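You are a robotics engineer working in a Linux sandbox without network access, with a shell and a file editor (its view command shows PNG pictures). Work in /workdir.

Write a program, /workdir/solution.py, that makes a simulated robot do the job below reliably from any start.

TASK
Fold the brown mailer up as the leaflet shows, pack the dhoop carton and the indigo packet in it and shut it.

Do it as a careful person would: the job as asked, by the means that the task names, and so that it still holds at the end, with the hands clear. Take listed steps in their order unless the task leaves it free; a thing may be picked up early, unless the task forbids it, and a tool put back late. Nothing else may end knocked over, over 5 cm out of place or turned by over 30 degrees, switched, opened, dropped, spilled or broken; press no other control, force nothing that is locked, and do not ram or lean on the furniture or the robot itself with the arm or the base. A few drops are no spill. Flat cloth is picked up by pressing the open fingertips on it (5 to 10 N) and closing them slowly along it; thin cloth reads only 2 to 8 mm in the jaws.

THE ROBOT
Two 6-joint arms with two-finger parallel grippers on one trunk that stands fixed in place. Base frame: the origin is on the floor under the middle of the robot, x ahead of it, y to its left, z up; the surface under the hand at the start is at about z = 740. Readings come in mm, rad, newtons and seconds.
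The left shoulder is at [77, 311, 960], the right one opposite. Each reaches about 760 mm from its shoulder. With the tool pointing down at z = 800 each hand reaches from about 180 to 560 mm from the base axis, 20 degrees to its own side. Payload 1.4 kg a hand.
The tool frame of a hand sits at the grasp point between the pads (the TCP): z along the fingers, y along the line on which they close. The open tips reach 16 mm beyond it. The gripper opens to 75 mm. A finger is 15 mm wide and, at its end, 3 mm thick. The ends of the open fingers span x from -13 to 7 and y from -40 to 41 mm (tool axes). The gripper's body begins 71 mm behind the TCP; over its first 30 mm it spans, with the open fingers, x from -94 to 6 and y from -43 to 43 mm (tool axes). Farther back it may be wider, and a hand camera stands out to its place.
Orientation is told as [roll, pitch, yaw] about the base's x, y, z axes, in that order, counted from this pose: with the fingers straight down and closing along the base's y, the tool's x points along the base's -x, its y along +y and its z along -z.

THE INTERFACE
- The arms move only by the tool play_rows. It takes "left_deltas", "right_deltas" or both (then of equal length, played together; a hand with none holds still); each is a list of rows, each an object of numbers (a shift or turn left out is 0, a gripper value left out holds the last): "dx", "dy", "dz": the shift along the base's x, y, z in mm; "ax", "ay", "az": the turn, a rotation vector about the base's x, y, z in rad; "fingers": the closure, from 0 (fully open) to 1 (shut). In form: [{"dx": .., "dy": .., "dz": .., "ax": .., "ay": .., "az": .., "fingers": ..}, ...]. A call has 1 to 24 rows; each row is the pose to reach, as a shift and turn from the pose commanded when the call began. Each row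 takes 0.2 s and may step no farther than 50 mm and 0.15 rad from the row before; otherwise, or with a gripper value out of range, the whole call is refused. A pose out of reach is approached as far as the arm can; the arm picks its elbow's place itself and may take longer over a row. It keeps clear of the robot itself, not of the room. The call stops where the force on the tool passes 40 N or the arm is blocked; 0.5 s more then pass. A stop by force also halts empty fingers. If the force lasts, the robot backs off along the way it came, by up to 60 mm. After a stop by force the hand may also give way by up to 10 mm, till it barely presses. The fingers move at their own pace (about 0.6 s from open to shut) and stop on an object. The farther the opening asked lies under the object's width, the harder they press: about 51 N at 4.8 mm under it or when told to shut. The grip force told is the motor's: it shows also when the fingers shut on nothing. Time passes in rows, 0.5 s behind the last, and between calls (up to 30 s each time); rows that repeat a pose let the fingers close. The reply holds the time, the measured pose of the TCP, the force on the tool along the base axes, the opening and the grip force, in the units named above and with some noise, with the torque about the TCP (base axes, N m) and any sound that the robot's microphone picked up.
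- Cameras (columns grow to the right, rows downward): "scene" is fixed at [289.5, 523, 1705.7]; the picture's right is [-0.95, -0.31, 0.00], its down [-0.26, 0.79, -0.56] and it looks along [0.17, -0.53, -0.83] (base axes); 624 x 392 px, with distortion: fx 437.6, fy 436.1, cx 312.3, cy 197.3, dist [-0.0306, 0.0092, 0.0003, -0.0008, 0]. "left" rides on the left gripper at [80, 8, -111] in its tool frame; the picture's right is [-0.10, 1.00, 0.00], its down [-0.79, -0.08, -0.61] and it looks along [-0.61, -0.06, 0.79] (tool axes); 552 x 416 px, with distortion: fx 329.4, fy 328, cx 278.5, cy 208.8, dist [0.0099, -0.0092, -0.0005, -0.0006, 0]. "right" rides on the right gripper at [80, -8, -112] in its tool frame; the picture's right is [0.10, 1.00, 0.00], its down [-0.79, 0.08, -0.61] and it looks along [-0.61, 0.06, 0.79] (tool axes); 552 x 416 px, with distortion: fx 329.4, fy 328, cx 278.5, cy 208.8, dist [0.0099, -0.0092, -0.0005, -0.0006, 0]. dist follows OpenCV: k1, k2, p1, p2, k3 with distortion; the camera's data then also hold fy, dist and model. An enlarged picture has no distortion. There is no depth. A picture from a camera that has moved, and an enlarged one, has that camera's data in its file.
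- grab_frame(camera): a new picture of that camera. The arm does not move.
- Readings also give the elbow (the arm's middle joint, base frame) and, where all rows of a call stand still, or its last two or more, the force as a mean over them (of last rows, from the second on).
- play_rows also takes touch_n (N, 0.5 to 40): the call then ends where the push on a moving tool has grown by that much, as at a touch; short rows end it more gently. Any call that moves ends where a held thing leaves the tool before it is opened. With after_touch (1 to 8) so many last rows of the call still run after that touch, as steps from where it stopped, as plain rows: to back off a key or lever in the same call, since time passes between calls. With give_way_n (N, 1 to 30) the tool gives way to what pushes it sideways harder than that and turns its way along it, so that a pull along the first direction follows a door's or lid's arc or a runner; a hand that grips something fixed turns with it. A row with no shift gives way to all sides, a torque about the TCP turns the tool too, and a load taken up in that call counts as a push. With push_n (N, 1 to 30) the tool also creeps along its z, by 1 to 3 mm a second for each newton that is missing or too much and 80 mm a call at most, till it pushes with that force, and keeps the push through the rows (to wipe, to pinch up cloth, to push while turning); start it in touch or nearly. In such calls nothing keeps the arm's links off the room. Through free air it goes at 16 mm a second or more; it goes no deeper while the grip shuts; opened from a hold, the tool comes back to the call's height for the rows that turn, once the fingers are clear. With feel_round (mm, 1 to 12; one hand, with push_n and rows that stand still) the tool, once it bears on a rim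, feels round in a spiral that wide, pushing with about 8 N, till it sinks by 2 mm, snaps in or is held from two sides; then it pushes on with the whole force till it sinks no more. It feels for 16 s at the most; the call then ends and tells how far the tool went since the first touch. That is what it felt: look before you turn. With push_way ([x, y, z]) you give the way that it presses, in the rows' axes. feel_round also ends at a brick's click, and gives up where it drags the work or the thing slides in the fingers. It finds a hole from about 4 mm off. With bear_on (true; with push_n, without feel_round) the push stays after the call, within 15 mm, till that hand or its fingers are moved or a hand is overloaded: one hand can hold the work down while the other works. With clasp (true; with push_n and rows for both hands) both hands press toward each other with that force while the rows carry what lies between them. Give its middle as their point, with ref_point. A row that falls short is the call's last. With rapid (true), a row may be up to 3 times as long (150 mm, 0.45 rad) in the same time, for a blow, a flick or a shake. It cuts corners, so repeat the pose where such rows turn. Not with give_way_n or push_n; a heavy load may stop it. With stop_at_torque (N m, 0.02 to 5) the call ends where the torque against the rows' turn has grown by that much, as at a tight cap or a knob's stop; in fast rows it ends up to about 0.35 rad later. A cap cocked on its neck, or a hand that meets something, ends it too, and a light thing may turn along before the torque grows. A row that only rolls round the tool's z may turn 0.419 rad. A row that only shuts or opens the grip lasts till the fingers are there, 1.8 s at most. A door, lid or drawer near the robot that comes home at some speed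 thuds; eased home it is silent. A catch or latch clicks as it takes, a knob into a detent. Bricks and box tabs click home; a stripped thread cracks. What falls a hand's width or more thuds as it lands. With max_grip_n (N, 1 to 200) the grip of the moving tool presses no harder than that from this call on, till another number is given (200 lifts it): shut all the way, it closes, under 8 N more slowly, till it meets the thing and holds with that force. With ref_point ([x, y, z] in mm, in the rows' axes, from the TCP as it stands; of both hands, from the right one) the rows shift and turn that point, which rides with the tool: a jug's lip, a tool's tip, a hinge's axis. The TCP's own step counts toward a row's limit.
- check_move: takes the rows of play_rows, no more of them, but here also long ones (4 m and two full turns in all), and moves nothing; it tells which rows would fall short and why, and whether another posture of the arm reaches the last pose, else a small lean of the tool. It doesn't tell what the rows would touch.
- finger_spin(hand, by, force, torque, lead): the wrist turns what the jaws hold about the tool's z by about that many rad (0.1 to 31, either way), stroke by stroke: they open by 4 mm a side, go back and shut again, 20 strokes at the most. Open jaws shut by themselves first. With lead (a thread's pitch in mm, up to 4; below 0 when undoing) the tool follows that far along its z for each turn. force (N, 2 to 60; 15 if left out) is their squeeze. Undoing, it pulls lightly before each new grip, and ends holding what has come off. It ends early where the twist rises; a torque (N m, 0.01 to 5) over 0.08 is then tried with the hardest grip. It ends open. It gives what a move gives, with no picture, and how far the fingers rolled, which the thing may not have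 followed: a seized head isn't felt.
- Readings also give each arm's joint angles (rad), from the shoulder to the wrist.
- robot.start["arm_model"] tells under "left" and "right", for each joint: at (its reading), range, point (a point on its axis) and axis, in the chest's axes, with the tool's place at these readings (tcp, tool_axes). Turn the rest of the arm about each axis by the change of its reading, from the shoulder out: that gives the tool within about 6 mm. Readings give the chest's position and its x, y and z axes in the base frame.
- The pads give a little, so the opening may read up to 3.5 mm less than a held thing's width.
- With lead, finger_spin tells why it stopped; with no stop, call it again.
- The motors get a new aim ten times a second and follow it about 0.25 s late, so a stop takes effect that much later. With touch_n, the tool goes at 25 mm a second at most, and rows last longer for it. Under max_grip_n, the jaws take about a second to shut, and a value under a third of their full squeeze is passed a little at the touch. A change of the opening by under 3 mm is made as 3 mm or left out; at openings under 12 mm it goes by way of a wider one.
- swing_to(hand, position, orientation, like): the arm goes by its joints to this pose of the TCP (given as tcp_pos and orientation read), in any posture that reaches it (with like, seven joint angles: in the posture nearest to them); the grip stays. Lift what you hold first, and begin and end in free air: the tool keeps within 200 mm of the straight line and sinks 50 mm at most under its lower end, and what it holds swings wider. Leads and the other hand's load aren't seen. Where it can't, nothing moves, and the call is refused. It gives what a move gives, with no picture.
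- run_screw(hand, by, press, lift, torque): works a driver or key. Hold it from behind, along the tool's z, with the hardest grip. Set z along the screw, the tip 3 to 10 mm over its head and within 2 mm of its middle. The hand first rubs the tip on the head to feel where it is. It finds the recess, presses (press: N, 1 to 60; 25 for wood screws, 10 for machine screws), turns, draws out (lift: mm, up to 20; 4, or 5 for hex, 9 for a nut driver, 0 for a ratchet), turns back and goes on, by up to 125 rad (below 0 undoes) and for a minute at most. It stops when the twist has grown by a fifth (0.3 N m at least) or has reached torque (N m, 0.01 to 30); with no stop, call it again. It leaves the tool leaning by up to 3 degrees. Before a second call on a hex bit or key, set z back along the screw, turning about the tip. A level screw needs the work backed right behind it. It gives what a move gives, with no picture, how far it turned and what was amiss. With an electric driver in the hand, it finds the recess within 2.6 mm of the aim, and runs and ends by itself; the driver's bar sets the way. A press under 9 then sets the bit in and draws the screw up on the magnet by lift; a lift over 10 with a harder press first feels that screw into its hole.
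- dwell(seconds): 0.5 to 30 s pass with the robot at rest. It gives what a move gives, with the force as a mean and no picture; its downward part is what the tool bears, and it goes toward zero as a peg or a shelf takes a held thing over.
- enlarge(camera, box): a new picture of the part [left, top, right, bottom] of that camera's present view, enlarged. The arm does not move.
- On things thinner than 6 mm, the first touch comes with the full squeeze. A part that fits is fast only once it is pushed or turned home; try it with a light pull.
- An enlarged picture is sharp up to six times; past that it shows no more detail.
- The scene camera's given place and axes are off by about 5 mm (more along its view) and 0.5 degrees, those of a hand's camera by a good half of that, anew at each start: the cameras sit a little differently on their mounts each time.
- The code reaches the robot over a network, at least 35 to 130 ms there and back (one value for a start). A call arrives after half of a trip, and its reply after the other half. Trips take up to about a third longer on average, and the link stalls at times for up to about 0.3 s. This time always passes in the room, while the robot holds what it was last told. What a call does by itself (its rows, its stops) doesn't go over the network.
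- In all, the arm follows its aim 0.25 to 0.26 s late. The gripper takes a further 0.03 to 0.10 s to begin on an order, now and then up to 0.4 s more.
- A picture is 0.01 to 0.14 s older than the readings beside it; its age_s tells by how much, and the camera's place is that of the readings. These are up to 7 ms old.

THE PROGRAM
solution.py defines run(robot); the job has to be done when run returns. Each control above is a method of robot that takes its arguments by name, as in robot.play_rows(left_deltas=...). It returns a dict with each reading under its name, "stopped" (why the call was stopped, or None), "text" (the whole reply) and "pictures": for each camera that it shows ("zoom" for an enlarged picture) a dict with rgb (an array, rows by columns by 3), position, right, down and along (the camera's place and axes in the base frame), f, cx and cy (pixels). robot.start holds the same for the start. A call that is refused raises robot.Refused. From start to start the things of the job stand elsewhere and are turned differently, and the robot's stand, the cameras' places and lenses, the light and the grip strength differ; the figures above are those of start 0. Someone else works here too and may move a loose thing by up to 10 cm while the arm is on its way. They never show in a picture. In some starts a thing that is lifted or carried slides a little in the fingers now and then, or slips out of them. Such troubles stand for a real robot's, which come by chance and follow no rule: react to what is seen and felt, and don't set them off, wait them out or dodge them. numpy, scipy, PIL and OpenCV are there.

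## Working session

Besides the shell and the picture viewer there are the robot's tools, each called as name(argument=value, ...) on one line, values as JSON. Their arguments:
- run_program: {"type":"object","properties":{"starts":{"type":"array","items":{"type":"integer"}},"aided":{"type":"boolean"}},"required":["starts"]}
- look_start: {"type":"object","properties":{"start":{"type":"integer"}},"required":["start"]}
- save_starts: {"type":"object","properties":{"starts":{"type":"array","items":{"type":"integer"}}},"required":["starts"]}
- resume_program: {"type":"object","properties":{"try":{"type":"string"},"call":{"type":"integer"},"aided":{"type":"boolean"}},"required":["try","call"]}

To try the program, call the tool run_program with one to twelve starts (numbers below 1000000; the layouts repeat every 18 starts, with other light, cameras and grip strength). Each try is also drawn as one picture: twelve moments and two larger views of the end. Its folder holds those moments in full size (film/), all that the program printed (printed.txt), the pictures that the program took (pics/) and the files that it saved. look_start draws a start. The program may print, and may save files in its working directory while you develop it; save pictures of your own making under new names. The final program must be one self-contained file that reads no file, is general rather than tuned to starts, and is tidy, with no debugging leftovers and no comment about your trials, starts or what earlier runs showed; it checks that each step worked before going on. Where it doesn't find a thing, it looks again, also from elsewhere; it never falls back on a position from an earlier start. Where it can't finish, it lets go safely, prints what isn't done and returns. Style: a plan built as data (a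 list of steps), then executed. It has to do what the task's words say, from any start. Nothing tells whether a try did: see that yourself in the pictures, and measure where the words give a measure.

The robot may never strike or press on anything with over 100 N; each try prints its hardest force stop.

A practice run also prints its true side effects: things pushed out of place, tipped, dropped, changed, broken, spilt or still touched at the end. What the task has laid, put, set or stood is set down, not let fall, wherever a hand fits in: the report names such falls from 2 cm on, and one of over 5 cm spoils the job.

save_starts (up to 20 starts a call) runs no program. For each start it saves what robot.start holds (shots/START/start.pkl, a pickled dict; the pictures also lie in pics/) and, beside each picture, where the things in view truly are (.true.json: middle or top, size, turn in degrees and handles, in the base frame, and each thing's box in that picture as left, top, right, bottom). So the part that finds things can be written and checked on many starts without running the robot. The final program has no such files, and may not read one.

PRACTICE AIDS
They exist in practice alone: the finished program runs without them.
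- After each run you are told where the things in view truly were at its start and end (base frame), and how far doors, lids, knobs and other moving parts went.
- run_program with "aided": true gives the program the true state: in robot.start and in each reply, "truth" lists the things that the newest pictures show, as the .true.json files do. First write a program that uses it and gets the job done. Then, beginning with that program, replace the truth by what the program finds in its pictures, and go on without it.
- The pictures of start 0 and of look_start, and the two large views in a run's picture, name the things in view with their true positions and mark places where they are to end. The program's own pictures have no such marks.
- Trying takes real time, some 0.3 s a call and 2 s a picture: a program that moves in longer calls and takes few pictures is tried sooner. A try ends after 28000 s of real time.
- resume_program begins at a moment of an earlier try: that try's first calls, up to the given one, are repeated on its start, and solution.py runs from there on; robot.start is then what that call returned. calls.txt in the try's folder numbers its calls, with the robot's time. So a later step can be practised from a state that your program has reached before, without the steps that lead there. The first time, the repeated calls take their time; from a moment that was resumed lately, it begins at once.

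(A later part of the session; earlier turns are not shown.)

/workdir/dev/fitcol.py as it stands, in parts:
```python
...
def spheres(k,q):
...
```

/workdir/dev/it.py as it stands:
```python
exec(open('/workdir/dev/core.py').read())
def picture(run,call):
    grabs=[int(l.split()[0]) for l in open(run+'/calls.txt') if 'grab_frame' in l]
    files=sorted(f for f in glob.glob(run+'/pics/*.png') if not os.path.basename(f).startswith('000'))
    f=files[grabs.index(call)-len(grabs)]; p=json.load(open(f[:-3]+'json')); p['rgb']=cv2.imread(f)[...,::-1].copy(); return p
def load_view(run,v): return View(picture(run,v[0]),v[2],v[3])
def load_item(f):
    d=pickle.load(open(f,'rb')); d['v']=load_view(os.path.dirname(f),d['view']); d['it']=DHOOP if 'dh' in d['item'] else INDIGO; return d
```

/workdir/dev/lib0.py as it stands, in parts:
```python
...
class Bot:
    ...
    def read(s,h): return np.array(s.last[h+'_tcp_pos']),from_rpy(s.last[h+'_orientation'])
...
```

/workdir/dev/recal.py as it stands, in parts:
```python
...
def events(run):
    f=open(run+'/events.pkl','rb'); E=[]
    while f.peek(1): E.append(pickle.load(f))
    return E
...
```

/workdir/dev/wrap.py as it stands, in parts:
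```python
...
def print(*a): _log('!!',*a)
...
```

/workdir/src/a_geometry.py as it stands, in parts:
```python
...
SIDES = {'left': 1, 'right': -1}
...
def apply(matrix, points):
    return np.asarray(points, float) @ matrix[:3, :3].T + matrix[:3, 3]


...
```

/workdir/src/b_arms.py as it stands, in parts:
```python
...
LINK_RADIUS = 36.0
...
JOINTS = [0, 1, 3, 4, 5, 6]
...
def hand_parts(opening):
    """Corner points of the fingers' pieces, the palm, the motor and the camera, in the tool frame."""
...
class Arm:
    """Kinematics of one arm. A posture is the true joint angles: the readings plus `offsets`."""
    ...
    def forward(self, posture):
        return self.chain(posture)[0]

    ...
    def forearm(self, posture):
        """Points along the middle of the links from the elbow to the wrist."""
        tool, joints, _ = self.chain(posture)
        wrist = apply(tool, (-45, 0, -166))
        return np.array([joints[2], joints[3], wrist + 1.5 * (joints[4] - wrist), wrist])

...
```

```bash
cd /workdir && cat dev/core.py | head -20 | cut -c1-200; cat > /tmp/s.py <<'E'
exec(open('/workdir/dev/core.py').read())
sys.path.insert(0,'/workdir/dev'); import geo
st=pickle.load(open('/workdir/shots/11/start.pkl','rb')); A={h:Arm(h,st) for h in SIDES}; K={h:geo.Kin(st['arm_model'][h],geo.A(0,0,960.2)) for h in A}
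import re
def sh(h,q):
    a,r,g=geo.spheres(K[h],q); d=np.stack([a[:,0]-164,np.maximum(a[:,2]-862,781-a[:,2])],1); v=(np.linalg.norm(np.maximum(d,0),axis=1)+np.minimum(d.max(1),0)-r)
    P=np.vstack([apply(A[h].forward(q),np.vstack(hand_parts(38))),A[h].forearm(q)-LINK_RADIUS]); m=np.maximum(P[:,0]-164,P[:,2]-862); i=m.argmin()
    return 'sph %.0f %s | room %.0f pt%d/%d %s'%(v.min(),g[v.argmin()],m[i],i,len(P),P[i].round())
for d in sorted(glob.glob('runs/0[678]*')):
    if not os.path.exists(d+'/events.pkl'): continue
    f=open(d+'/events.pkl','rb'); n=0
    while f.peek(1):
        try: c,k,v=pickle.load(f)
        except Exception: break
        if isinstance(v,dict) and 'text' in v:
            for h,why in re.findall(r"(left|right) hand out of reach.*?row \d+: ([^;]*);",v['text']):
                n+=1
                if n<7: print(d[5:],c,h[0],why[:40],sh(h,np.array(v[h+'_joint angles'])[JOINTS]) if 'body' in why else '')
E
python3 /tmp/s.py | cut -c1-170; grep -n ">>" runs/088*/log.txt | grep -v start29 | cut -c1-260
```

```text
import glob,sys,os,pickle,json,time
for _f in sorted(glob.glob('/workdir/src/[a-z]_*.py')): exec(compile(open(_f).read(),_f,'exec'))
np.set_printoptions(suppress=True,linewidth=200,precision=2)
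def overlay(view,shape,gain=1.2):
    im=np.clip(view.rgb[...,::-1]*gain,0,255).astype('u1').copy(); im[view.hidden>0]=im[view.hidden>0]*.6+(60,0,0)
    e=Edges(view,shape,4); w,s=e.match(shape,.8)
    for p,ok in zip(e.pixels,(s>0)&(abs(w)<2)): cv2.circle(im,tuple((p*16).round().astype(int)),16,(0,255,0) if ok else (0,0,255),-1,cv2.LINE_AA,4)
    return im
def sheet(ims,cols=3,scale=1,path='/tmp/a.png'):
    ims=list(ims)+[ims[0]*0]*(-len(ims)%cols); W=np.vstack([np.hstack(ims[i:i+cols]) for i in range(0,len(ims),cols)])
    cv2.imwrite(path,cv2.resize(W,None,fx=scale,fy=scale,interpolation=cv2.INTER_AREA))
073_start5 330 r the arm would meet the other arm 
073_start5 340 r the arm would meet the other arm 
073_start5 341 r the arm would meet the other arm 
073_start5 342 r the arm would meet the other arm 
084_start20 427 r joint 4 at its end (1 is at the shoulder 
084_start20 439 r joint 4 at its end (1 is at the shoulder 
084_start24 254 l the arm would meet the other arm 
084_start24 256 l the arm would meet the other arm 
084_start24 257 l the arm would meet the other arm 
084_start24 258 l the arm would meet the other arm 
084_start24 259 l the arm would meet the other arm 
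084_start24 260 l the arm would meet the other arm 
084_start25 155 l the arm would meet the robot's body sph 26 0 | room 10 pt7/100 [174.  76. 868.]
084_start25 158 l the arm would meet the robot's body sph 17 1 | room -5 pt23/100 [159.  83. 857.]
084_start25 175 l the arm would meet the robot's body sph 27 0 | room 10 pt7/100 [174.  84. 868.]
084_start25 178 l the arm would meet the robot's body sph 15 1 | room -1 pt23/100 [156.  91. 861.]
084_start26 148 l the arm would meet the robot's body sph 6 5 | room 2 pt92/100 [166.  87. 850.]
084_start26 149 l the arm would meet the robot's body sph 6 5 | room 2 pt92/100 [166.  87. 850.]
084_start26 150 l the arm would meet the robot's body sph 6 5 | room 2 pt92/100 [166.  86. 850.]
084_start26 151 l the arm would meet the robot's body sph 6 5 | room 2 pt92/100 [166.  86. 850.]
084_start26 179 l the arm would meet the robot's body sph 22 0 | room 12 pt3/100 [176.  94. 859.]
084_start26 180 l the arm would meet the robot's body sph 14 0 | room -3 pt7/100 [161. 106. 856.]
088_start28 52 r the arm would meet the robot's body sph 54 3 | room 43 pt68/100 [ 207. -323.  892.]
088_start28 53 r the arm would meet the robot's body sph 54 3 | room 43 pt68/100 [ 207. -323.  892.]
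088_start28 54 r the arm would meet the robot's body sph 54 3 | room 43 pt68/100 [ 207. -323.  892.]
088_start28 55 r the arm would meet the robot's body sph 54 3 | room 43 pt68/100 [ 207. -323.  892.]
088_start28 56 r the arm would meet the robot's body sph 54 3 | room 43 pt68/100 [ 207. -323.  892.]
088_start28 57 r the arm would meet the robot's body sph 54 3 | room 43 pt68/100 [ 207. -323.  892.]
088_start29 86 l the arm would meet the robot's body sph 6 5 | room 5 pt94/100 [169. 244. 866.]
088_start29 87 l the arm would meet the robot's body sph 6 5 | room 5 pt94/100 [169. 243. 865.]
088_start29 87 r the arm would meet the robot's body sph 8 5 | room 8 pt92/100 [ 172. -347.  856.]
088_start29 100 r the arm would meet the robot's body sph 6 5 | room 6 pt92/100 [ 170. -342.  860.]
088_start29 101 l the arm would meet the robot's body sph 6 5 | room 6 pt94/100 [170. 219. 860.]
088_start29 101 r the arm would meet the robot's body sph 6 5 | room 6 pt92/100 [ 170. -342.  860.]
runs/088_start27/log.txt:55:  >> 270 press/play_once heard: click, click
runs/088_start27/log.txt:62:  >> 323 press/play_once heard: click, click
runs/088_start28/log.txt:10:  >> 52 raise_side_flaps/play_once right hand out of reach, approached as far as the arm can: row 4 (row 4: the arm would meet the robot's body; short by 6.0 mm and 0.017 rad)
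runs/088_start28/log.txt:11:  >> 53 raise_side_flaps/play_once right hand out of reach, approached as far as the arm can: row 1 (row 1: the arm would meet the robot's body; short by 19.0 mm and 0.052 rad)
runs/088_start28/log.txt:12:  >> 54 raise_side_flaps/play_once right hand out of reach, approached as far as the arm can: row 1 (row 1: the arm would meet the robot's body; short by 20.0 mm and 0.052 rad)
runs/088_start28/log.txt:13:  >> 55 raise_side_flaps/play_once right hand out of reach, approached as far as the arm can: row 1 (row 1: the arm would meet the robot's body; short by 20.0 mm and 0.052 rad)
runs/088_start28/log.txt:14:  >> 56 raise_side_flaps/play_once right hand out of reach, approached as far as the arm can: row 1 (row 1: the arm would meet the robot's body; short by 20.0 mm and 0.052 rad)
runs/088_start28/log.txt:15:  >> 57 raise_side_flaps/play_once right hand out of reach, approached as far as the arm can: row 1 (row 1: the arm would meet the robot's body; short by 22.0 mm and 0.052 rad)
runs/088_start28/log.txt:17:  >> 60 release/play_once right hand out of reach, approached as far as the arm can: row 1 (row 1: the arm would meet the robot's body; short by 8.0 mm and 0.035 rad)
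runs/088_start28/log.txt:18:  >> 61 release/play_once right hand out of reach, approached as far as the arm can: row 1 (row 1: the arm would meet the robot's body; short by 9.0 mm and 0.035 rad)
runs/088_start28/log.txt:19:  >> 62 release/play_once right hand out of reach, approached as far as the arm can: row 1 (row 1: the arm would meet the robot's body; short by 8.0 mm and 0.035 rad)
runs/088_start28/log.txt:20:  >> 63 release/play_once right hand out of reach, approached as far as the arm can: row 1 (row 1: the arm would meet the robot's body; short by 9.0 mm and 0.035 rad)
runs/088_start28/log.txt:21:  >> 64 release/play_once right hand out of reach, approached as far as the arm can: row 1 (row 1: the arm would meet the robot's body; short by 8.0 mm and 0.035 rad)
runs/088_start28/log.txt:22:  >> 65 release/play_once right hand out of reach, approached as far as the arm can: row 1 (row 1: the arm would meet the robot's body; short by 8.0 mm and 0.035 rad)
runs/088_start28/log.txt:23:  >> 66 release/play_once right hand out of reach, approached as far as the arm can: row 1 (row 1: the arm would meet the robot's body; short by 9.0 mm and 0.035 rad)
runs/088_start28/log.txt:24:  >> 67 release/play_once right hand out of reach, approached as far as the arm can: row 1 (row 1: the arm would meet the robot's body; short by 9.0 mm and 0.035 rad)
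runs/088_start28/log.txt:25:  >> 68 release/play_once right hand out of reach, approached as far as the arm can: row 1 (row 1: the arm would meet the robot's body; short by 9.0 mm and 0.035 rad)
runs/088_start28/log.txt:26:  >> 69 release/play_once right hand out of reach, approached as far as the arm can: row 1 (row 1: the arm would meet the robot's body; short by 9.0 mm and 0.035 rad)
runs/088_start28/log.txt:27:  >> 70 release/play_once right hand out of reach, approached as far as the arm can: row 1 (row 1: the arm would meet the robot's body; short by 9.0 mm and 0.035 rad)
runs/088_start28/log.txt:28:  >> 71 release/play_once right hand out of reach, approached as far as the arm can: row 1 (row 1: the arm would meet the robot's body; short by 8.0 mm and 0.035 rad)
runs/088_start28/log.txt:29:  >> 73 let_go/play_once right hand out of reach, approached as far as the arm can: row 1 (row 1: the arm would meet the robot's body; short by 20.0 mm and 0.017 rad)
runs/088_start28/log.txt:30:  >> 74 let_go/play_once right hand out of reach, approached as far as the arm can: row 1 (row 1: the arm would meet the robot's body; short by 19.0 mm and 0.017 rad)
runs/088_start28/log.txt:31:  >> 75 let_go/play_once right hand out of reach, approached as far as the arm can: row 1 (row 1: the arm would meet the robot's body; short by 20.0 mm and 0.017 rad)
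runs/088_start28/log.txt:32:  >> 76 let_go/play_once right hand out of reach, approached as far as the arm can: row 1 (row 1: the arm would meet the robot's body; short by 18.0 mm and 0.017 rad)
runs/088_start28/log.txt:33:  >> 77 let_go/play_once right hand out of reach, approached as far as the arm can: row 1 (row 1: the arm would meet the robot's body; short by 19.0 mm and 0.017 rad)
runs/088_start28/log.txt:34:  >> 78 let_go/play_once right hand out of reach, approached as far as the arm can: row 1 (row 1: the arm would meet the robot's body; short by 19.0 mm and 0.017 rad)
runs/088_start28/log.txt:35:  >> 79 let_go/play_once right hand out of reach, approached as far as the arm can: row 1 (row 1: the arm would meet the robot's body; short by 19.0 mm and 0.017 rad)
runs/088_start28/log.txt:36:  >> 80 let_go/play_once right hand out of reach, approached as far as the arm can: row 1 (row 1: the arm would meet the robot's body; short by 19.0 mm and 0.017 rad)
runs/088_start28/log.txt:37:  >> 81 let_go/play_once right hand out of reach, approached as far as the arm can: row 1 (row 1: the arm would meet the robot's body; short by 19.0 mm and 0.017 rad)
runs/088_start28/log.txt:38:  >> 82 let_go/play_once right hand out of reach, approached as far as the arm can: row 1 (row 1: the arm would meet the robot's body; short by 18.0 mm and 0.017 rad)
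runs/088_start28/log.txt:39:  >> 83 let_go/play_once right hand out of reach, approached as far as the arm can: row 1 (row 1: the arm would meet the robot's body; short by 20.0 mm and 0.017 rad)
runs/088_start28/log.txt:40:  >> 84 let_go/play_once right hand out of reach, approached as far as the arm can: row 1 (row 1: the arm would meet the robot's body; short by 21.0 mm and 0.017 rad)
runs/088_start28/log.txt:41:  >> 85 let_go/play_once right hand out of reach, approached as far as the arm can: row 1 (row 1: the arm would meet the robot's body; short by 21.0 mm and 0.017 rad)
runs/088_start28/log.txt:73:  >> 250 press/play_once stopped in row 6 (left hand): the held thing left the tool; the commanded pose is now the measured one
runs/088_start28/log.txt:80:  >> 312 hold_flaps/play_once left hand out of reach, approached as far as the arm can: row 10 (row 10: the arm would meet the other arm; short by 7.0 mm and 0.07 rad)
runs/088_start28/log.txt:81:  >> 313 hold_flaps/play_once left hand out of reach, approached as far as the arm can: row 1 (row 1: the arm would meet the other arm; short by 25.0 mm and 0.105 rad)
runs/088_start28/log.txt:83:  >> 314 release/play_once left hand out of reach, approached as far as the arm can: row 1 (row 1: the arm would meet the other arm; short by 7.0 mm and 0.017 rad)
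runs/088_start28/log.txt:84:  >> 315 release/play_once left hand out of reach, approached as far as the arm can: row 1 (row 1: the arm would meet the other arm; short by 6.0 mm and 0.017 rad)
runs/088_start28/log.txt:85:  >> 316 release/play_once left hand out of reach, approached as far as the arm can: row 1 (row 1: the arm would meet the other arm; short by 8.0 mm and 0.017 rad)
runs/088_start28/log.txt:86:  >> 317 release/play_once left hand out of reach, approached as far as the arm can: row 1 (row 1: the arm would meet the other arm; short by 8.0 mm and 0.017 rad)
runs/088_start28/log.txt:87:  >> 318 release/play_once left hand out of reach, approached as far as the arm can: row 1 (row 1: the arm would meet the other arm; short by 8.0 mm and 0.017 rad)
runs/088_start28/log.txt:88:  >> 319 release/play_once left hand out of reach, approached as far as the arm can: row 1 (row 1: the arm would meet the other arm; short by 9.0 mm and 0.017 rad)
runs/088_start28/log.txt:89:  >> 320 release/play_once left hand out of reach, approached as far as the arm can: row 1 (row 1: the arm would meet the other arm; short by 8.0 mm and 0.017 rad)
runs/088_start28/log.txt:90:  >> 321 release/play_once left hand out of reach, approached as far as the arm can: row 1 (row 1: the arm would meet the other arm; short by 8.0 mm and 0.017 rad)
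runs/088_start28/log.txt:91:  >> 322 release/play_once left hand out of reach, approached as far as the arm can: row 1 (row 1: the arm would meet the other arm; short by 8.0 mm and 0.017 rad)
runs/088_start28/log.txt:92:  >> 323 release/play_once left hand out of reach, approached as far as the arm can: row 1 (row 1: the arm would meet the other arm; short by 9.0 mm and 0.017 rad)
runs/088_start28/log.txt:93:  >> 324 release/play_once left hand out of reach, approached as far as the arm can: row 1 (row 1: the arm would meet the other arm; short by 8.0 mm and 0.017 rad)
runs/088_start28/log.txt:94:  >> 325 release/play_once left hand out of reach, approached as far as the arm can: row 1 (row 1: the arm would meet the other arm; short by 9.0 mm and 0.017 rad)
runs/088_start28/log.txt:95:  >> 326 release/play_once right hand out of reach, approached as far as the arm can: row 1 (row 1: the arm would meet the other arm; short by 10.0 mm and 0.035 rad)
runs/088_start28/log.txt:96:  >> 327 release/play_once right hand out of reach, approached as far as the arm can: row 1 (row 1: the arm would meet the other arm; short by 9.0 mm and 0.035 rad)
runs/088_start28/log.txt:97:  >> 328 release/play_once right hand out of reach, approached as far as the arm can: row 1 (row 1: the arm would meet the other arm; short by 10.0 mm and 0.035 rad)
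runs/088_start28/log.txt:98:  >> 329 release/play_once right hand out of reach, approached as far as the arm can: row 1 (row 1: the arm would meet the other arm; short by 10.0 mm and 0.035 rad)
runs/088_start28/log.txt:99:  >> 330 release/play_once right hand out of reach, approached as far as the arm can: row 1 (row 1: the arm would meet the other arm; short by 10.0 mm and 0.035 rad)
runs/088_start28/log.txt:100:  >> 331 release/play_once right hand out of reach, approached as far as the arm can: row 1 (row 1: the arm would meet the other arm; short by 10.0 mm and 0.035 rad)
runs/088_start28/log.txt:101:  >> 332 release/play_once right hand out of reach, approached as far as the arm can: row 1 (row 1: the arm would meet the other arm; short by 8.0 mm and 0.035 rad)
runs/088_start28/log.txt:102:  >> 333 release/play_once right hand out of reach, approached as far as the arm can: row 1 (row 1: the arm would meet the other arm; short by 9.0 mm and 0.035 rad)
runs/088_start28/log.txt:103:  >> 334 release/play_once right hand out of reach, approached as far as the arm can: row 1 (row 1: the arm would meet the other arm; short by 10.0 mm and 0.035 rad)
runs/088_start28/log.txt:104:  >> 335 release/play_once right hand out of reach, approached as far as the arm can: row 1 (row 1: the arm would meet the other arm; short by 9.0 mm and 0.035 rad)
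runs/088_start28/log.txt:105:  >> 336 release/play_once right hand out of reach, approached as far as the arm can: row 1 (row 1: the arm would meet the other arm; short by 10.0 mm and 0.035 rad)
runs/088_start28/log.txt:106:  >> 337 release/play_once right hand out of reach, approached as far as the arm can: row 1 (row 1: the arm would meet the other arm; short by 9.0 mm and 0.035 rad)
runs/088_start28/log.txt:107:  >> 339 let_go/play_once right hand out of reach, approached as far as the arm can: row 3 (row 3: the arm would meet the other arm; short by 18.0 mm and 0.017 rad)
runs/088_start28/log.txt:108:  >> 340 let_go/play_once right hand out of reach, approached as far as the arm can: row 1 (row 1: the arm would meet the other arm; short by 17.0 mm and 0.035 rad)
runs/088_start28/log.txt:109:  >> 341 let_go/play_once right hand out of reach, approached as far as the arm can: row 1 (row 1: the arm would meet the other arm; short by 17.0 mm and 0.035 rad)
runs/088_start28/log.txt:110:  >> 342 let_go/play_once right hand out of reach, approached as far as the arm can: row 1 (row 1: the arm would meet the other arm; short by 17.0 mm and 0.035 rad)
runs/088_start28/log.txt:111:  >> 343 let_go/play_once right hand out of reach, approached as far as the arm can: row 1 (row 1: the arm would meet the other arm; short by 17.0 mm and 0.035 rad)
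runs/088_start28/log.txt:112:  >> 344 let_go/play_once right hand out of reach, approached as far as the arm can: row 1 (row 1: the arm would meet the other arm; short by 18.0 mm and 0.035 rad)
runs/088_start28/log.txt:113:  >> 345 let_go/play_once right hand out of reach, approached as far as the arm can: row 1 (row 1: the arm would meet the other arm; short by 16.0 mm and 0.035 rad)
runs/088_start28/log.txt:114:  >> 346 let_go/play_once right hand out of reach, approached as far as the arm can: row 1 (row 1: the arm would meet the other arm; short by 16.0 mm and 0.035 rad)
runs/088_start28/log.txt:115:  >> 347 let_go/play_once right hand out of reach, approached as far as the arm can: row 1 (row 1: the arm would meet the other arm; short by 17.0 mm and 0.035 rad)
runs/088_start28/log.txt:116:  >> 348 let_go/play_once right hand out of reach, approached as far as the arm can: row 1 (row 1: the arm would meet the other arm; short by 18.0 mm and 0.035 rad)
runs/088_start28/log.txt:117:  >> 349 let_go/play_once right hand out of reach, approached as far as the arm can: row 1 (row 1: the arm would meet the other arm; short by 17.0 mm and 0.035 rad)
runs/088_start28/log.txt:118:  >> 350 let_go/play_once right hand out of reach, approached as far as the arm can: row 1 (row 1: the arm would meet the other arm; short by 16.0 mm and 0.035 rad)
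runs/088_start28/log.txt:119:  >> 351 let_go/play_once right hand out of reach, approached as far as the arm can: row 1 (row 1: the arm would meet the other arm; short by 18.0 mm and 0.017 rad)
runs/088_start28/log.txt:120:  >> 352 let_go/play_once right hand out of reach, approached as far as the arm can: row 1 (row 1: the arm would meet the other arm; short by 19.0 mm and 0.017 rad)
runs/088_start28/log.txt:121:  >> 353 let_go/play_once right hand out of reach, approached as far as the arm can: row 1 (row 1: the arm would meet the other arm; short by 17.0 mm and 0.017 rad)
runs/088_start28/log.txt:122:  >> 354 let_go/play_once right hand out of reach, approached as far as the arm can: row 1 (row 1: the arm would meet the other arm; short by 18.0 mm and 0.017 rad)
runs/088_start28/log.txt:123:  >> 355 let_go/play_once right hand out of reach, approached as far as the arm can: row 1 (row 1: the arm would meet the other arm; short by 18.0 mm and 0.017 rad)
runs/088_start28/log.txt:124:  >> 356 let_go/play_once right hand out of reach, approached as far as the arm can: row 1 (row 1: the arm would meet the other arm; short by 17.0 mm and 0.017 rad)
runs/088_start28/log.txt:125:  >> 357 let_go/play_once right hand out of reach, approached as far as the arm can: row 1 (row 1: the arm would meet the other arm; short by 19.0 mm and 0.017 rad)
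runs/088_start28/log.txt:126:  >> 358 let_go/play_once right hand out of reach, approached as far as the arm can: row 1 (row 1: the arm would meet the other arm; short by 17.0 mm and 0.017 rad)
runs/088_start28/log.txt:127:  >> 359 let_go/play_once right hand out of reach, approached as far as the arm can: row 1 (row 1: the arm would meet the other arm; short by 17.0 mm and 0.017 rad)
runs/088_start28/log.txt:128:  >> 360 let_go/play_once right hand out of reach, approached as far as the arm can: row 1 (row 1: the arm would meet the other arm; short by 17.0 mm and 0.017 rad)
runs/088_start28/log.txt:129:  >> 361 let_go/play_once right hand out of reach, approached as far as the arm can: row 1 (row 1: the arm would meet the other arm; short by 17.0 mm and 0.017 rad)
runs/088_start28/log.txt:130:  >> 362 let_go/play_once right hand out of reach, approached as far as the arm can: row 1 (row 1: the arm would meet the other arm; short by 19.0 mm and 0.017 rad)
runs/088_start28/log.txt:131:  >> 363 take_stock/play_once right hand out of reach, approached as far as the arm can: row 1 (row 1: the arm would meet the other arm; short by 31.0 mm and 0.087 rad) | the right forearm leant on something, up to 5 N
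runs/088_start28/log.txt:133:  >> 369 let_go/play_once right hand out of reach, approached as far as the arm can: row 3 (row 3: the arm would meet the other arm; short by 16.0 mm and 0.017 rad)
runs/088_start28/log.txt:134:  >> 370 let_go/play_once right hand out of reach, approached as far as the arm can: row 1 (row 1: the arm would meet the other arm; short by 17.0 mm and 0.017 rad)
runs/088_start28/log.txt:135:  >> 371 let_go/play_once right hand out of reach, approached as far as the arm can: row 1 (row 1: the arm would meet the other arm; short by 18.0 mm and 0.017 rad)
runs/088_start28/log.txt:136:  >> 372 let_go/play_once right hand out of reach, approached as far as the arm can: row 1 (row 1: the arm would meet the other arm; short by 16.0 mm and 0.017 rad)
runs/088_start28/log.txt:137:  >> 373 let_go/play_once right hand out of reach, approached as far as the arm can: row 1 (row 1: the arm would meet the other arm; short by 17.0 mm and 0.017 rad)
runs/088_start28/log.txt:138:  >> 374 let_go/play_once right hand out of reach, approached as far as the arm can: row 1 (row 1: the arm would meet the other arm; short by 15.0 mm and 0.017 rad)
runs/088_start28/log.txt:139:  >> 375 let_go/play_once right hand out of reach, approached as far as the arm can: row 1 (row 1: the arm would meet the other arm; short by 16.0 mm and 0.017 rad)
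runs/088_start28/log.txt:140:  >> 376 let_go/play_once right hand out of reach, approached as far as the arm can: row 1 (row 1: the arm would meet the other arm; short by 17.0 mm and 0.017 rad)
runs/088_start28/log.txt:141:  >> 377 let_go/play_once right hand out of reach, approached as far as the arm can: row 1 (row 1: the arm would meet the other arm; short by 16.0 mm and 0.017 rad)
runs/088_start28/log.txt:142:  >> 378 let_go/play_once right hand out of reach, approached as far as the arm can: row 1 (row 1: the arm would meet the other arm; short by 16.0 mm and 0.017 rad)
runs/088_start28/log.txt:143:  >> 379 let_go/play_once right hand out of reach, approached as far as the arm can: row 1 (row 1: the arm would meet the other arm; short by 16.0 mm and 0.017 rad)
runs/088_start28/log.txt:144:  >> 380 let_go/play_once right hand out of reach, approached as far as the arm can: row 1 (row 1: the arm would meet the other arm; short by 16.0 mm and 0.017 rad)
runs/088_start28/log.txt:145:  >> 381 let_go/play_once right hand out of reach, approached as far as the arm can: row 1 (row 1: the arm would meet the other arm; short by 17.0 mm and 0.017 rad)
runs/088_start28/log.txt:146:  >> 382 let_go/play_once right hand out of reach, approached as far as the arm can: row 1 (row 1: the arm would meet the other arm; short by 18.0 mm and 0.017 rad)
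runs/088_start28/log.txt:147:  >> 383 let_go/play_once right hand out of reach, approached as far as the arm can: row 1 (row 1: the arm would meet the other arm; short by 18.0 mm and 0.017 rad)
runs/088_start28/log.txt:148:  >> 384 let_go/play_once right hand out of reach, approached as far as the arm can: row 1 (row 1: the arm would meet the other arm; short by 17.0 mm and 0.017 rad)
runs/088_start28/log.txt:149:  >> 385 let_go/play_once right hand out of reach, approached as far as the arm can: row 1 (row 1: the arm would meet the other arm; short by 17.0 mm and 0.017 rad)
runs/088_start28/log.txt:150:  >> 386 let_go/play_once right hand out of reach, approached as far as the arm can: row 1 (row 1: the arm would meet the other arm; short by 16.0 mm and 0.017 rad)
runs/088_start28/log.txt:151:  >> 387 let_go/play_once right hand out of reach, approached as far as the arm can: row 1 (row 1: the arm would meet the other arm; short by 18.0 mm and 0.017 rad)
runs/088_start28/log.txt:152:  >> 388 let_go/play_once right hand out of reach, approached as far as the arm can: row 1 (row 1: the arm would meet the other arm; short by 17.0 mm and 0.017 rad)
runs/088_start28/log.txt:153:  >> 389 let_go/play_once right hand out of reach, approached as far as the arm can: row 1 (row 1: the arm would meet the other arm; short by 18.0 mm and 0.017 rad)
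runs/088_start28/log.txt:154:  >> 390 let_go/play_once right hand out of reach, approached as far as the arm can: row 1 (row 1: the arm would meet the other arm; short by 17.0 mm and 0.017 rad)
runs/088_start28/log.txt:155:  >> 391 let_go/play_once right hand out of reach, approached as far as the arm can: row 1 (row 1: the arm would meet the other arm; short by 15.0 mm and 0.017 rad)
runs/088_start28/log.txt:156:  >> 392 let_go/play_once right hand out of reach, approached as far as the arm can: row 1 (row 1: the arm would meet the other arm; short by 16.0 mm and 0.017 rad)
runs/088_start31/log.txt:47:  >> 251 press/play_once heard: click, click
runs/088_start31/log.txt:54:  >> 304 press/play_once heard: click, click
runs/088_start32/log.txt:43:  >> 232 press/play_once heard: click, click
runs/088_start32/log.txt:50:  >> 285 press/play_once heard: click, click
runs/088_start32/log.txt:64:  >> 345 lay_in/play_once stopped in row 3 (right hand): the held thing left the tool; the commanded pose is now the measured one
```

```bash
cd /workdir
cat > /tmp/s.py <<'E'
exec(open('/workdir/dev/core.py').read())
f=open('runs/088_start28/events.pkl','rb')
while f.peek(1):
    c,k,v=pickle.load(f)
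    if isinstance(v,dict) and 'text' in v and c in (49,50,51,52,53,57,60,61,73,86,87): print(c,np.round(v['right_tcp_pos']),np.degrees(v['right_orientation']).round(),np.degrees(v['right_joint angles']).round(),v['right_elbow'])
st=pickle.load(open('shots/10/start.pkl','rb')); print(np.degrees(st['arm_model']['right']['range']).round().tolist())
E
python3 /tmp/s.py; grep -E "^(52|53|60|61|73|86) " runs/088_start28/calls.txt | cut -c1-200; grep -n "def spheres" -A12 dev/geo.py | cut -c1-220
```

```text
49 [ 223. -271.  766.] [  7.   7. -18.] [ -3.  16.   0. 147.  22.  81.  16.] [152.0, -304.2, 1213.9]
50 [ 232. -257.  760.] [  7.   7. -19.] [  1.  18.   0. 145.  21.  81.  20.] [163.2, -298.0, 1211.1]
51 [ 244. -228.  834.] [ 30.   3. -20.] [ -6.  -1.   0. 148.  28.  61.  15.] [76.0, -301.9, 1224.1]
52 [ 238. -246.  837.] [ 29.   3. -20.] [-12.  -1.   0. 147.  32.  61.  10.] [73.9, -303.0, 1224.0]
53 [ 238. -246.  837.] [ 29.   3. -20.] [-12.  -1.   0. 147.  32.  61.  10.] [73.9, -303.0, 1224.0]
57 [ 238. -246.  837.] [ 29.   3. -20.] [-12.  -1.   0. 147.  32.  61.  10.] [73.9, -303.0, 1224.0]
60 [ 238. -246.  837.] [ 29.   3. -20.] [-12.  -1.   0. 147.  32.  61.  10.] [73.9, -303.0, 1224.0]
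61 [ 238. -246.  837.] [ 29.   3. -20.] [-12.  -1.   0. 147.  32.  61.  10.] [73.9, -303.0, 1224.0]
73 [ 238. -246.  838.] [ 29.   3. -20.] [-12.  -1.   0. 147.  32.  61.  10.] [73.9, -303.0, 1224.0]
86 [ 285. -205.  946.] [26. 12. -1.] [  4.  10.   0. 108.  71.  63.   6.] [124.9, -295.0, 1220.1]
87 [ 299. -198.  947.] [29.  9.  0.] [  4.  11.   0. 107.  69.  61.   4.] [130.0, -295.1, 1219.1]
[[-148.0, 173.0], [-88.0, 118.0], [0.0, 0.0], [2.0, 175.0], [-88.0, 88.0], [2.0, 178.0], [-118.0, 118.0]]
52 89.4 s play_rows
53 90.3 s play_rows
60 96.7 s play_rows
61 97.5 s play_rows
73 109.8 s play_rows
86 122.4 s play_rows
```

```bash
cd /workdir && sed -n '/fold the left side wall call/,/!! fold the left/p' runs/088_start28/log.txt | cut -c1-200 | head -24; echo; sed -n '/fold the left side wall call/,/fold the right side/p' runs/088_start27/log.txt | cut -c1-200 | head -24;  ./ev 088_start28 218 250 left | cut -c1-90
```

```text
== fold the left side wall call 199 t=406 real 689
 look 204 fold_side/hold_walls_upright q0.83 n803 err[-0.7 -0.9 -0.4] 399,-55,-0 y6.3 p0 r-0 F=83 L=-40 lfe=86 lbe=86 li=37 rfe=87 rbe=86 ri=38(-3)
 look 214 fold_side/hold_walls_upright q0.80 n377 err[-3.6 0.3 -0.8] 400,-57,-0 y6.2 p-0 r-0 F=84(+6) B=88 L=-40 lfe=86 lbe=86(+3) rfe=89 rbe=89(-4) ri=38
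   spy wait 399,-57,-0 y6.7 p0 r-0 F=84 lfe=87 lbe=88 lo=78 li=28 rfe=89 rbe=89 ri=38
 look 227 fold_side/raise_outer_wall q0.79 n379 err[-3.3 0.5 -0.9] 399,-57,-0 y6.7 p-0 r-0 F=84(+5) B=88 L=-40 li=37 rfe=89 rbe=89(-3) ri=38
 look 244 fold_side/roll_inner_wall q0.84 n221 err[0.0 0.9 -1.0] 399,-57,-0 y6.5 p-0 r-0 F=84 B=88 lfe=90 lo=90 lt=57(+9) li=123(-7) rfe=89 rbe=89(-7) ri=38(+3)
  >> 250 press/play_once stopped in row 6 (left hand): the held thing left the tool; the commanded pose is now the measured one
!! fold the left side wall: the tabs did not click home

== fold the left side wall call 222 t=449 real 743
 look 227 fold_side/hold_walls_upright q0.86 n766 err[0.3 -0.6 -0.2] 390,-2,-0 y4.5 p-0 r0 F=83 L=-37 lfe=86 lbe=86 lw=-1(+4) lo=1 lt=2 li=35(-3) rfe=87 rbe=86
 look 238 fold_side/hold_walls_upright q0.82 n408 err[-2.1 -0.5 -0.3] 390,-2,-1 y4.0 p0 r-0 F=86 B=88 L=-37(+3) lfe=86 lbe=86(+3) rfe=88(-3) rbe=88(-4) ri=35
   spy wait 390,-2,-0 y4.2 p-0 r0 F=86 lfe=88 lbe=89 lo=82 li=24 rfe=88 rbe=88 ri=35
 look 251 fold_side/raise_outer_wall q0.89 n391 err[-1.8 -0.8 -0.3] 390,-1,-0 y4.1 p0 r-0 F=86 B=88 L=-37(+5) li=36 rfe=88 rbe=88(-4) ri=35
 look 268 fold_side/roll_inner_wall q0.77 n206 err[1.0 -0.2 -0.6] 390,-2,-0 y4.1 p0 r-0 F=86 B=88 lfe=90(-5) lo=90 lt=73(-9) li=107(+8) rfe=88(-4) rbe=88(-5) ri=35
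  >> 270 press/play_once heard: click, click
 look 282 fold_side q0.91 n753 err[1.5 0.7 -0.4] 405,-2,-0 y1.6 p0 r0 F=88 L=-38(+6) lfe=90(-4) lbe=90 lo=90 lt=81(+5) li=98(-7) rfe=87 rbe=86(-3) ro=0(+3)
 look 289 fold_side q0.90 n776 err[1.1 1.8 -0.2] 407,-1,-0 y0.6 p-0 r-0 F=88 L=-37 lfe=90(-3) lbe=90 lo=90 lt=93(-4) li=86 rfe=87 rbe=86(-3)
== fold the right side wall call 289 t=568 real 1007
218 t441.6 l [381,123,782] F[1,2,2] w2.0 g56 
219 t444.9 l [388,34,859] F[-1,5,3] w2.0 g56 
220 t450.5 l [389,33,859] F[-1,5,4] w2.0 g56 
222 t452.1 l [382,96,834] F[1,-1,0] w2.0 g56 
223 t453.7 l [381,95,833] F[0,0,0] w52.0 g0 
224 t454.9 l [374,104,885] F[0,0,-1] w52.0 g0 
225 t456.8 l [366,41,949] F[-1,0,0] w75.0 g0 
228 t459.9 l [360,169,891] F[2,-1,0] w52.0 g0 
229 t461.9 l [368,126,794] F[-2,1,2] w52.0 g0 
230 t464.3 l [377,63,821] F[-2,2,1] w51.8 g0 
231 t466.1 l [377,51,815] F[0,3,5] w52.0 g0 
232 t467.6 l [377,50,811] F[1,3,7] w52.0 g1 
233 t468.8 l [377,48,804] F[0,1,7] w52.2 g2 
234 t470.0 l [376,48,797] F[1,-1,7] w52.2 g2 
235 t471.3 l [377,48,791] F[1,-2,7] w52.2 g3 
236 t475.1 l [379,30,807] F[-1,1,1] w49.0 g0 
237 t476.6 l [380,26,798] F[-1,2,2] w39.0 g0 
238 t477.8 l [380,24,792] F[0,1,2] w32.0 g0 
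239 t479.0 l [380,25,790] F[0,2,4] w22.5 g2 
240 t480.6 l [381,27,787] F[1,0,3] w17.5 g1 
241 t481.8 l [381,24,778] F[-1,1,2] w21.5 g1 
242 t483.8 l [380,29,777] F[0,0,2] w8.2 g53 
245 t486.6 l [380,29,777] F[0,1,0] w9.0 g7 
246 t488.7 l [396,31,775] F[-3,-1,1] w9.0 g6 
247 t491.9 l [397,31,768] F[-5,1,18] w9.2 g7 
248 t493.9 l [396,32,766] F[-7,0,24] w9.2 g7 
249 t495.4 l [396,29,765] F[-7,2,26] w14.0 g13 
250 t497.8 l [399,28,769] F[-1,0,1] w12.8 g1 stopped in row 6 (left hand): the held thing 
```

```bash
cd /workdir && sed -n 60,91p dev/wrap.py | cut -c1-330; grep -h "hold_walls_upright" runs/08[048]*/log.txt | grep " look" | sed -E 's/ (lfe|lbe|rfe|rbe|lw|rw|li|ri|lo|lt|ro|rt|L|T)=[-0-9]+(\([-+0-9]+\))*//g; s/fold_side.hold_walls_upright//' | cut -c1-120 | head -40
```

```text
def _spy(job,tag=''):
    r=job.hands.robot
    if r.dry or _REPLAY or not OPT.get('spy'): return
    r.grab_frame(camera='scene'); t=_truth(job,job.box)
    if t:
        s=t[0]; tabs=[f'{h[0]}tab v%.1f z%.1f o%.1f t%.1f'%(*np.abs(apply(np.linalg.inv(s.frame('floor'))@s.frame(h+'_inner'),(0,SIDES[h]*(INNER_V+65.8),1.5))[1:]),s[h+'_outer'],s[h+'_top']) for h in SIDES if s[h+'_inner']+s[h+'_top']>140 and h not in job.latched]
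        _log('   spy',tag,*(['F%.1f B%.1f z%.0f r%.0f'%(s['front'],s['back'],s['z'],s['roll'])]+tabs if tabs and OPT.get('tabs') else [_text(*t)]))
_views=[]; _view0=Eyes.view
def _view(s,side):
    if _REPLAY: return None
    v=_view0(s,side); _views.append((s.robot.calls,side,v.camera.copy(),[p.astype('f4') for p in s.hands.parts(side)[:-3]+s.hands.parts(OTHER[side])])); return v
_look0=Job.look
def _look(job,*a,**k):
    r=job.hands.robot
    if _REPLAY:
        box,fit=_replayed(r,'look'); job.box=Shape(box)
        if isinstance(fit,str): raise Trouble(fit)
        return fit
    try: fit=_look1(job,*a,**k)
    except Trouble as e: _record(r,'look',(dict(job.box),str(e))); raise
    _record(r,'look',(dict(job.box),fit and _types.SimpleNamespace(quality=fit.quality,seen=fit.seen))); return fit
def _look1(job,expected=None,*a,**k):
    r=job.hands.robot; expected=expected or job.box; _views.clear(); t0=_time.time(); fit=bad=None
    try: fit=_look0(job,expected,*a,**k)
    except Trouble as e: bad=e
    t=_truth(job,job.box); q='q%.2f n%d'%(fit.quality,fit.seen.sum()) if fit else 'FAILED'
    if t: d=np.linalg.inv(t[0].ground)@job.box.ground; _log(' look',r.calls,_where(),q,'err[%.1f %.1f %.1f]'%(d[0,3],d[1,3],job.box['yaw']-t[0]['yaw']),_text(*t,job.box))
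    else: _log(' look',r.calls,_where(),q,'est',_text(job.box))
    _pickle.dump(dict(views=list(_views),expected=dict(expected),doubts={a:b for a,b in k.items() if a!='others'},where=_where(),got=dict(job.box),truth=t and dict(t[0]),seen=t and t[1],things=r.fresh,holds=list(job.holds)),open('look%04d.pkl'%r.calls,'wb'))
    if t and OPT.get('truth') and (bad or OPT['truth']>1 or np.hypot(*d[:2,3])>12): _log('  (truth used)'); job.box=Shape(job.box,**{n:t[0][n] for n in['x','y','yaw',*t[1]]}); return fit
    if bad: raise bad
    return fit
 look 186 hold_walls_upright q0.78 n719 err[-1.6 2.5 1.1] 391,1,-0 y2.1 p-0 r-0 F=83
 look 197 hold_walls_upright q0.86 n400 err[-2.5 3.4 1.0] 391,1,-0 y1.9 p-0 r-0 F=90 B=87
 look 203 hold_walls_upright q0.85 n782 err[-1.5 3.3 1.1] 391,1,-0 y1.8 p-0 r0 F=83
 look 214 hold_walls_upright q0.87 n352 err[-1.4 3.7 1.0] 391,1,-0 y1.7 p-0 r-0 F=88 B=87
 look 220 hold_walls_upright q0.84 n779 err[-1.6 3.5 1.1] 392,1,-1 y1.6 p-0 r-0 F=83
 look 233 hold_walls_upright q0.87 n399 err[-1.5 3.5 1.0] 391,2,-0 y1.6 p0 r-0 F=90 B=85
 look 239 hold_walls_upright q0.86 n781 err[-1.3 3.8 1.0] 391,2,-1 y1.6 p0 r0 F=83
 look 251 hold_walls_upright q0.83 n403 err[-1.7 3.9 1.1] 389,2,-0 y1.8 p-0 r0 F=89 B=83
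 look 257 hold_walls_upright q0.84 n780 err[-0.9 4.1 1.0] 389,4,-0 y1.7 p-0 r0 F=83
 look 268 hold_walls_upright q0.83 n336 err[-1.5 2.9 1.1] 390,5,-0 y1.1 p-0 r-0 F=88 B=87
 look 274 hold_walls_upright q0.87 n791 err[-1.1 4.5 1.1] 390,4,-0 y1.0 p0 r-0 F=83
 look 288 hold_walls_upright q0.83 n322 err[-1.8 4.0 1.1] 390,4,-0 y0.6 p0 r-0 F=88 B=86(-3)
 look 294 hold_walls_upright q0.84 n712 err[-1.2 4.3 1.1] 390,5,-0 y0.6 p-0 r-0 F=83
 look 308 hold_walls_upright q0.87 n411 err[-1.2 4.2 1.0] 390,5,-0 y0.5 p-0 r-0 F=88 B=84
 look 314 hold_walls_upright q0.83 n640 err[-1.3 4.2 1.2] 390,7,-0 y0.1 p-0 r0 F=83
 look 325 hold_walls_upright q0.81 n368 err[-2.9 3.3 1.1] 391,8,0 y-0.0 p0 r-0 F=90 B=88
 look 331 hold_walls_upright q0.87 n793 err[-1.4 4.8 1.0] 391,8,0 y-0.0 p0 r-0 F=83
 look 343 hold_walls_upright q0.85 n309 err[-1.7 3.5 1.0] 388,7,-0 y0.6 p-0 r0 F=91 B=82
 look 349 hold_walls_upright q0.86 n787 err[-1.6 4.3 1.1] 388,7,0 y0.5 p0 r0 F=83
 look 361 hold_walls_upright q0.83 n318 err[-1.6 3.3 1.0] 388,8,-0 y0.6 p0 r-0 F=89 B=85
 look 224  q0.87 n731 err[-0.9 -0.5 0.1] 385,5,-0 y2.2 p-0 r-0 F=83
 look 234  q0.78 n360 err[-2.5 -1.4 0.0] 385,5,-0 y1.7 p-0 r-0 F=87 B=87
 look 208  q0.85 n725 err[6.2 13.7 3.3] 381,-12,-0 y0.5 p-0 r-0 F=83
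 look 217  q0.87 n406 err[5.3 15.7 3.1] 382,-13,-0 y-0.6 p0 r-0 F=88 B=87
 look 189  q0.85 n767 err[2.5 4.5 0.5] 386,1,-0 y2.8 p0 r0 F=83
 look 200  q0.82 n350 err[1.8 5.5 0.5] 387,1,-0 y1.8 p-0 r-0 F=86 B=86
 look 206  q0.86 n786 err[2.3 4.3 0.5] 386,1,-0 y1.9 p0 r-0 F=83
 look 217  q0.81 n342 err[1.8 5.6 0.4] 388,0,-0 y1.1 p0 r-0 F=86 B=89
 look 223  q0.87 n791 err[2.1 4.4 0.4] 388,0,-0 y1.1 p0 r0 F=83
 look 234  q0.88 n394 err[1.8 4.2 0.6] 389,0,-1 y0.5 p-0 r-0 F=89 B=89
 look 240  q0.86 n783 err[2.0 4.1 0.5] 389,1,-1 y0.6 p0 r-0 F=83
 look 248  q0.87 n400 err[2.3 4.6 0.4] 389,1,0 y0.5 p-0 r0 F=89 B=86
 look 254  q0.86 n814 err[2.3 4.9 0.4] 389,1,-0 y0.4 p0 r0 F=83
 look 263  q0.86 n398 err[2.2 6.2 0.4] 390,0,-0 y-0.7 p0 r0 F=87 B=88
 look 197  q0.84 n737 err[-1.4 1.3 -0.3] 384,-37,-1 y1.6 p-0 r-0 F=83
 look 206  q0.87 n409 err[-1.3 1.1 -0.4] 385,-37,-0 y1.3 p0 r-0 F=87 B=87
 look 244  q0.84 n745 err[-0.6 2.6 -0.2] 382,-31,-0 y1.7 p0 r-0 F=84
 look 252  q0.87 n355 err[-1.1 1.8 -0.5] 382,-31,-0 y1.6 p-0 r-0 F=88 B=88
 look 227  q0.86 n766 err[0.3 -0.6 -0.2] 390,-2,-0 y4.5 p-0 r0 F=83
 look 238  q0.82 n408 err[-2.1 -0.5 -0.3] 390,-2,-1 y4.0 p0 r-0 F=86 B=88
```

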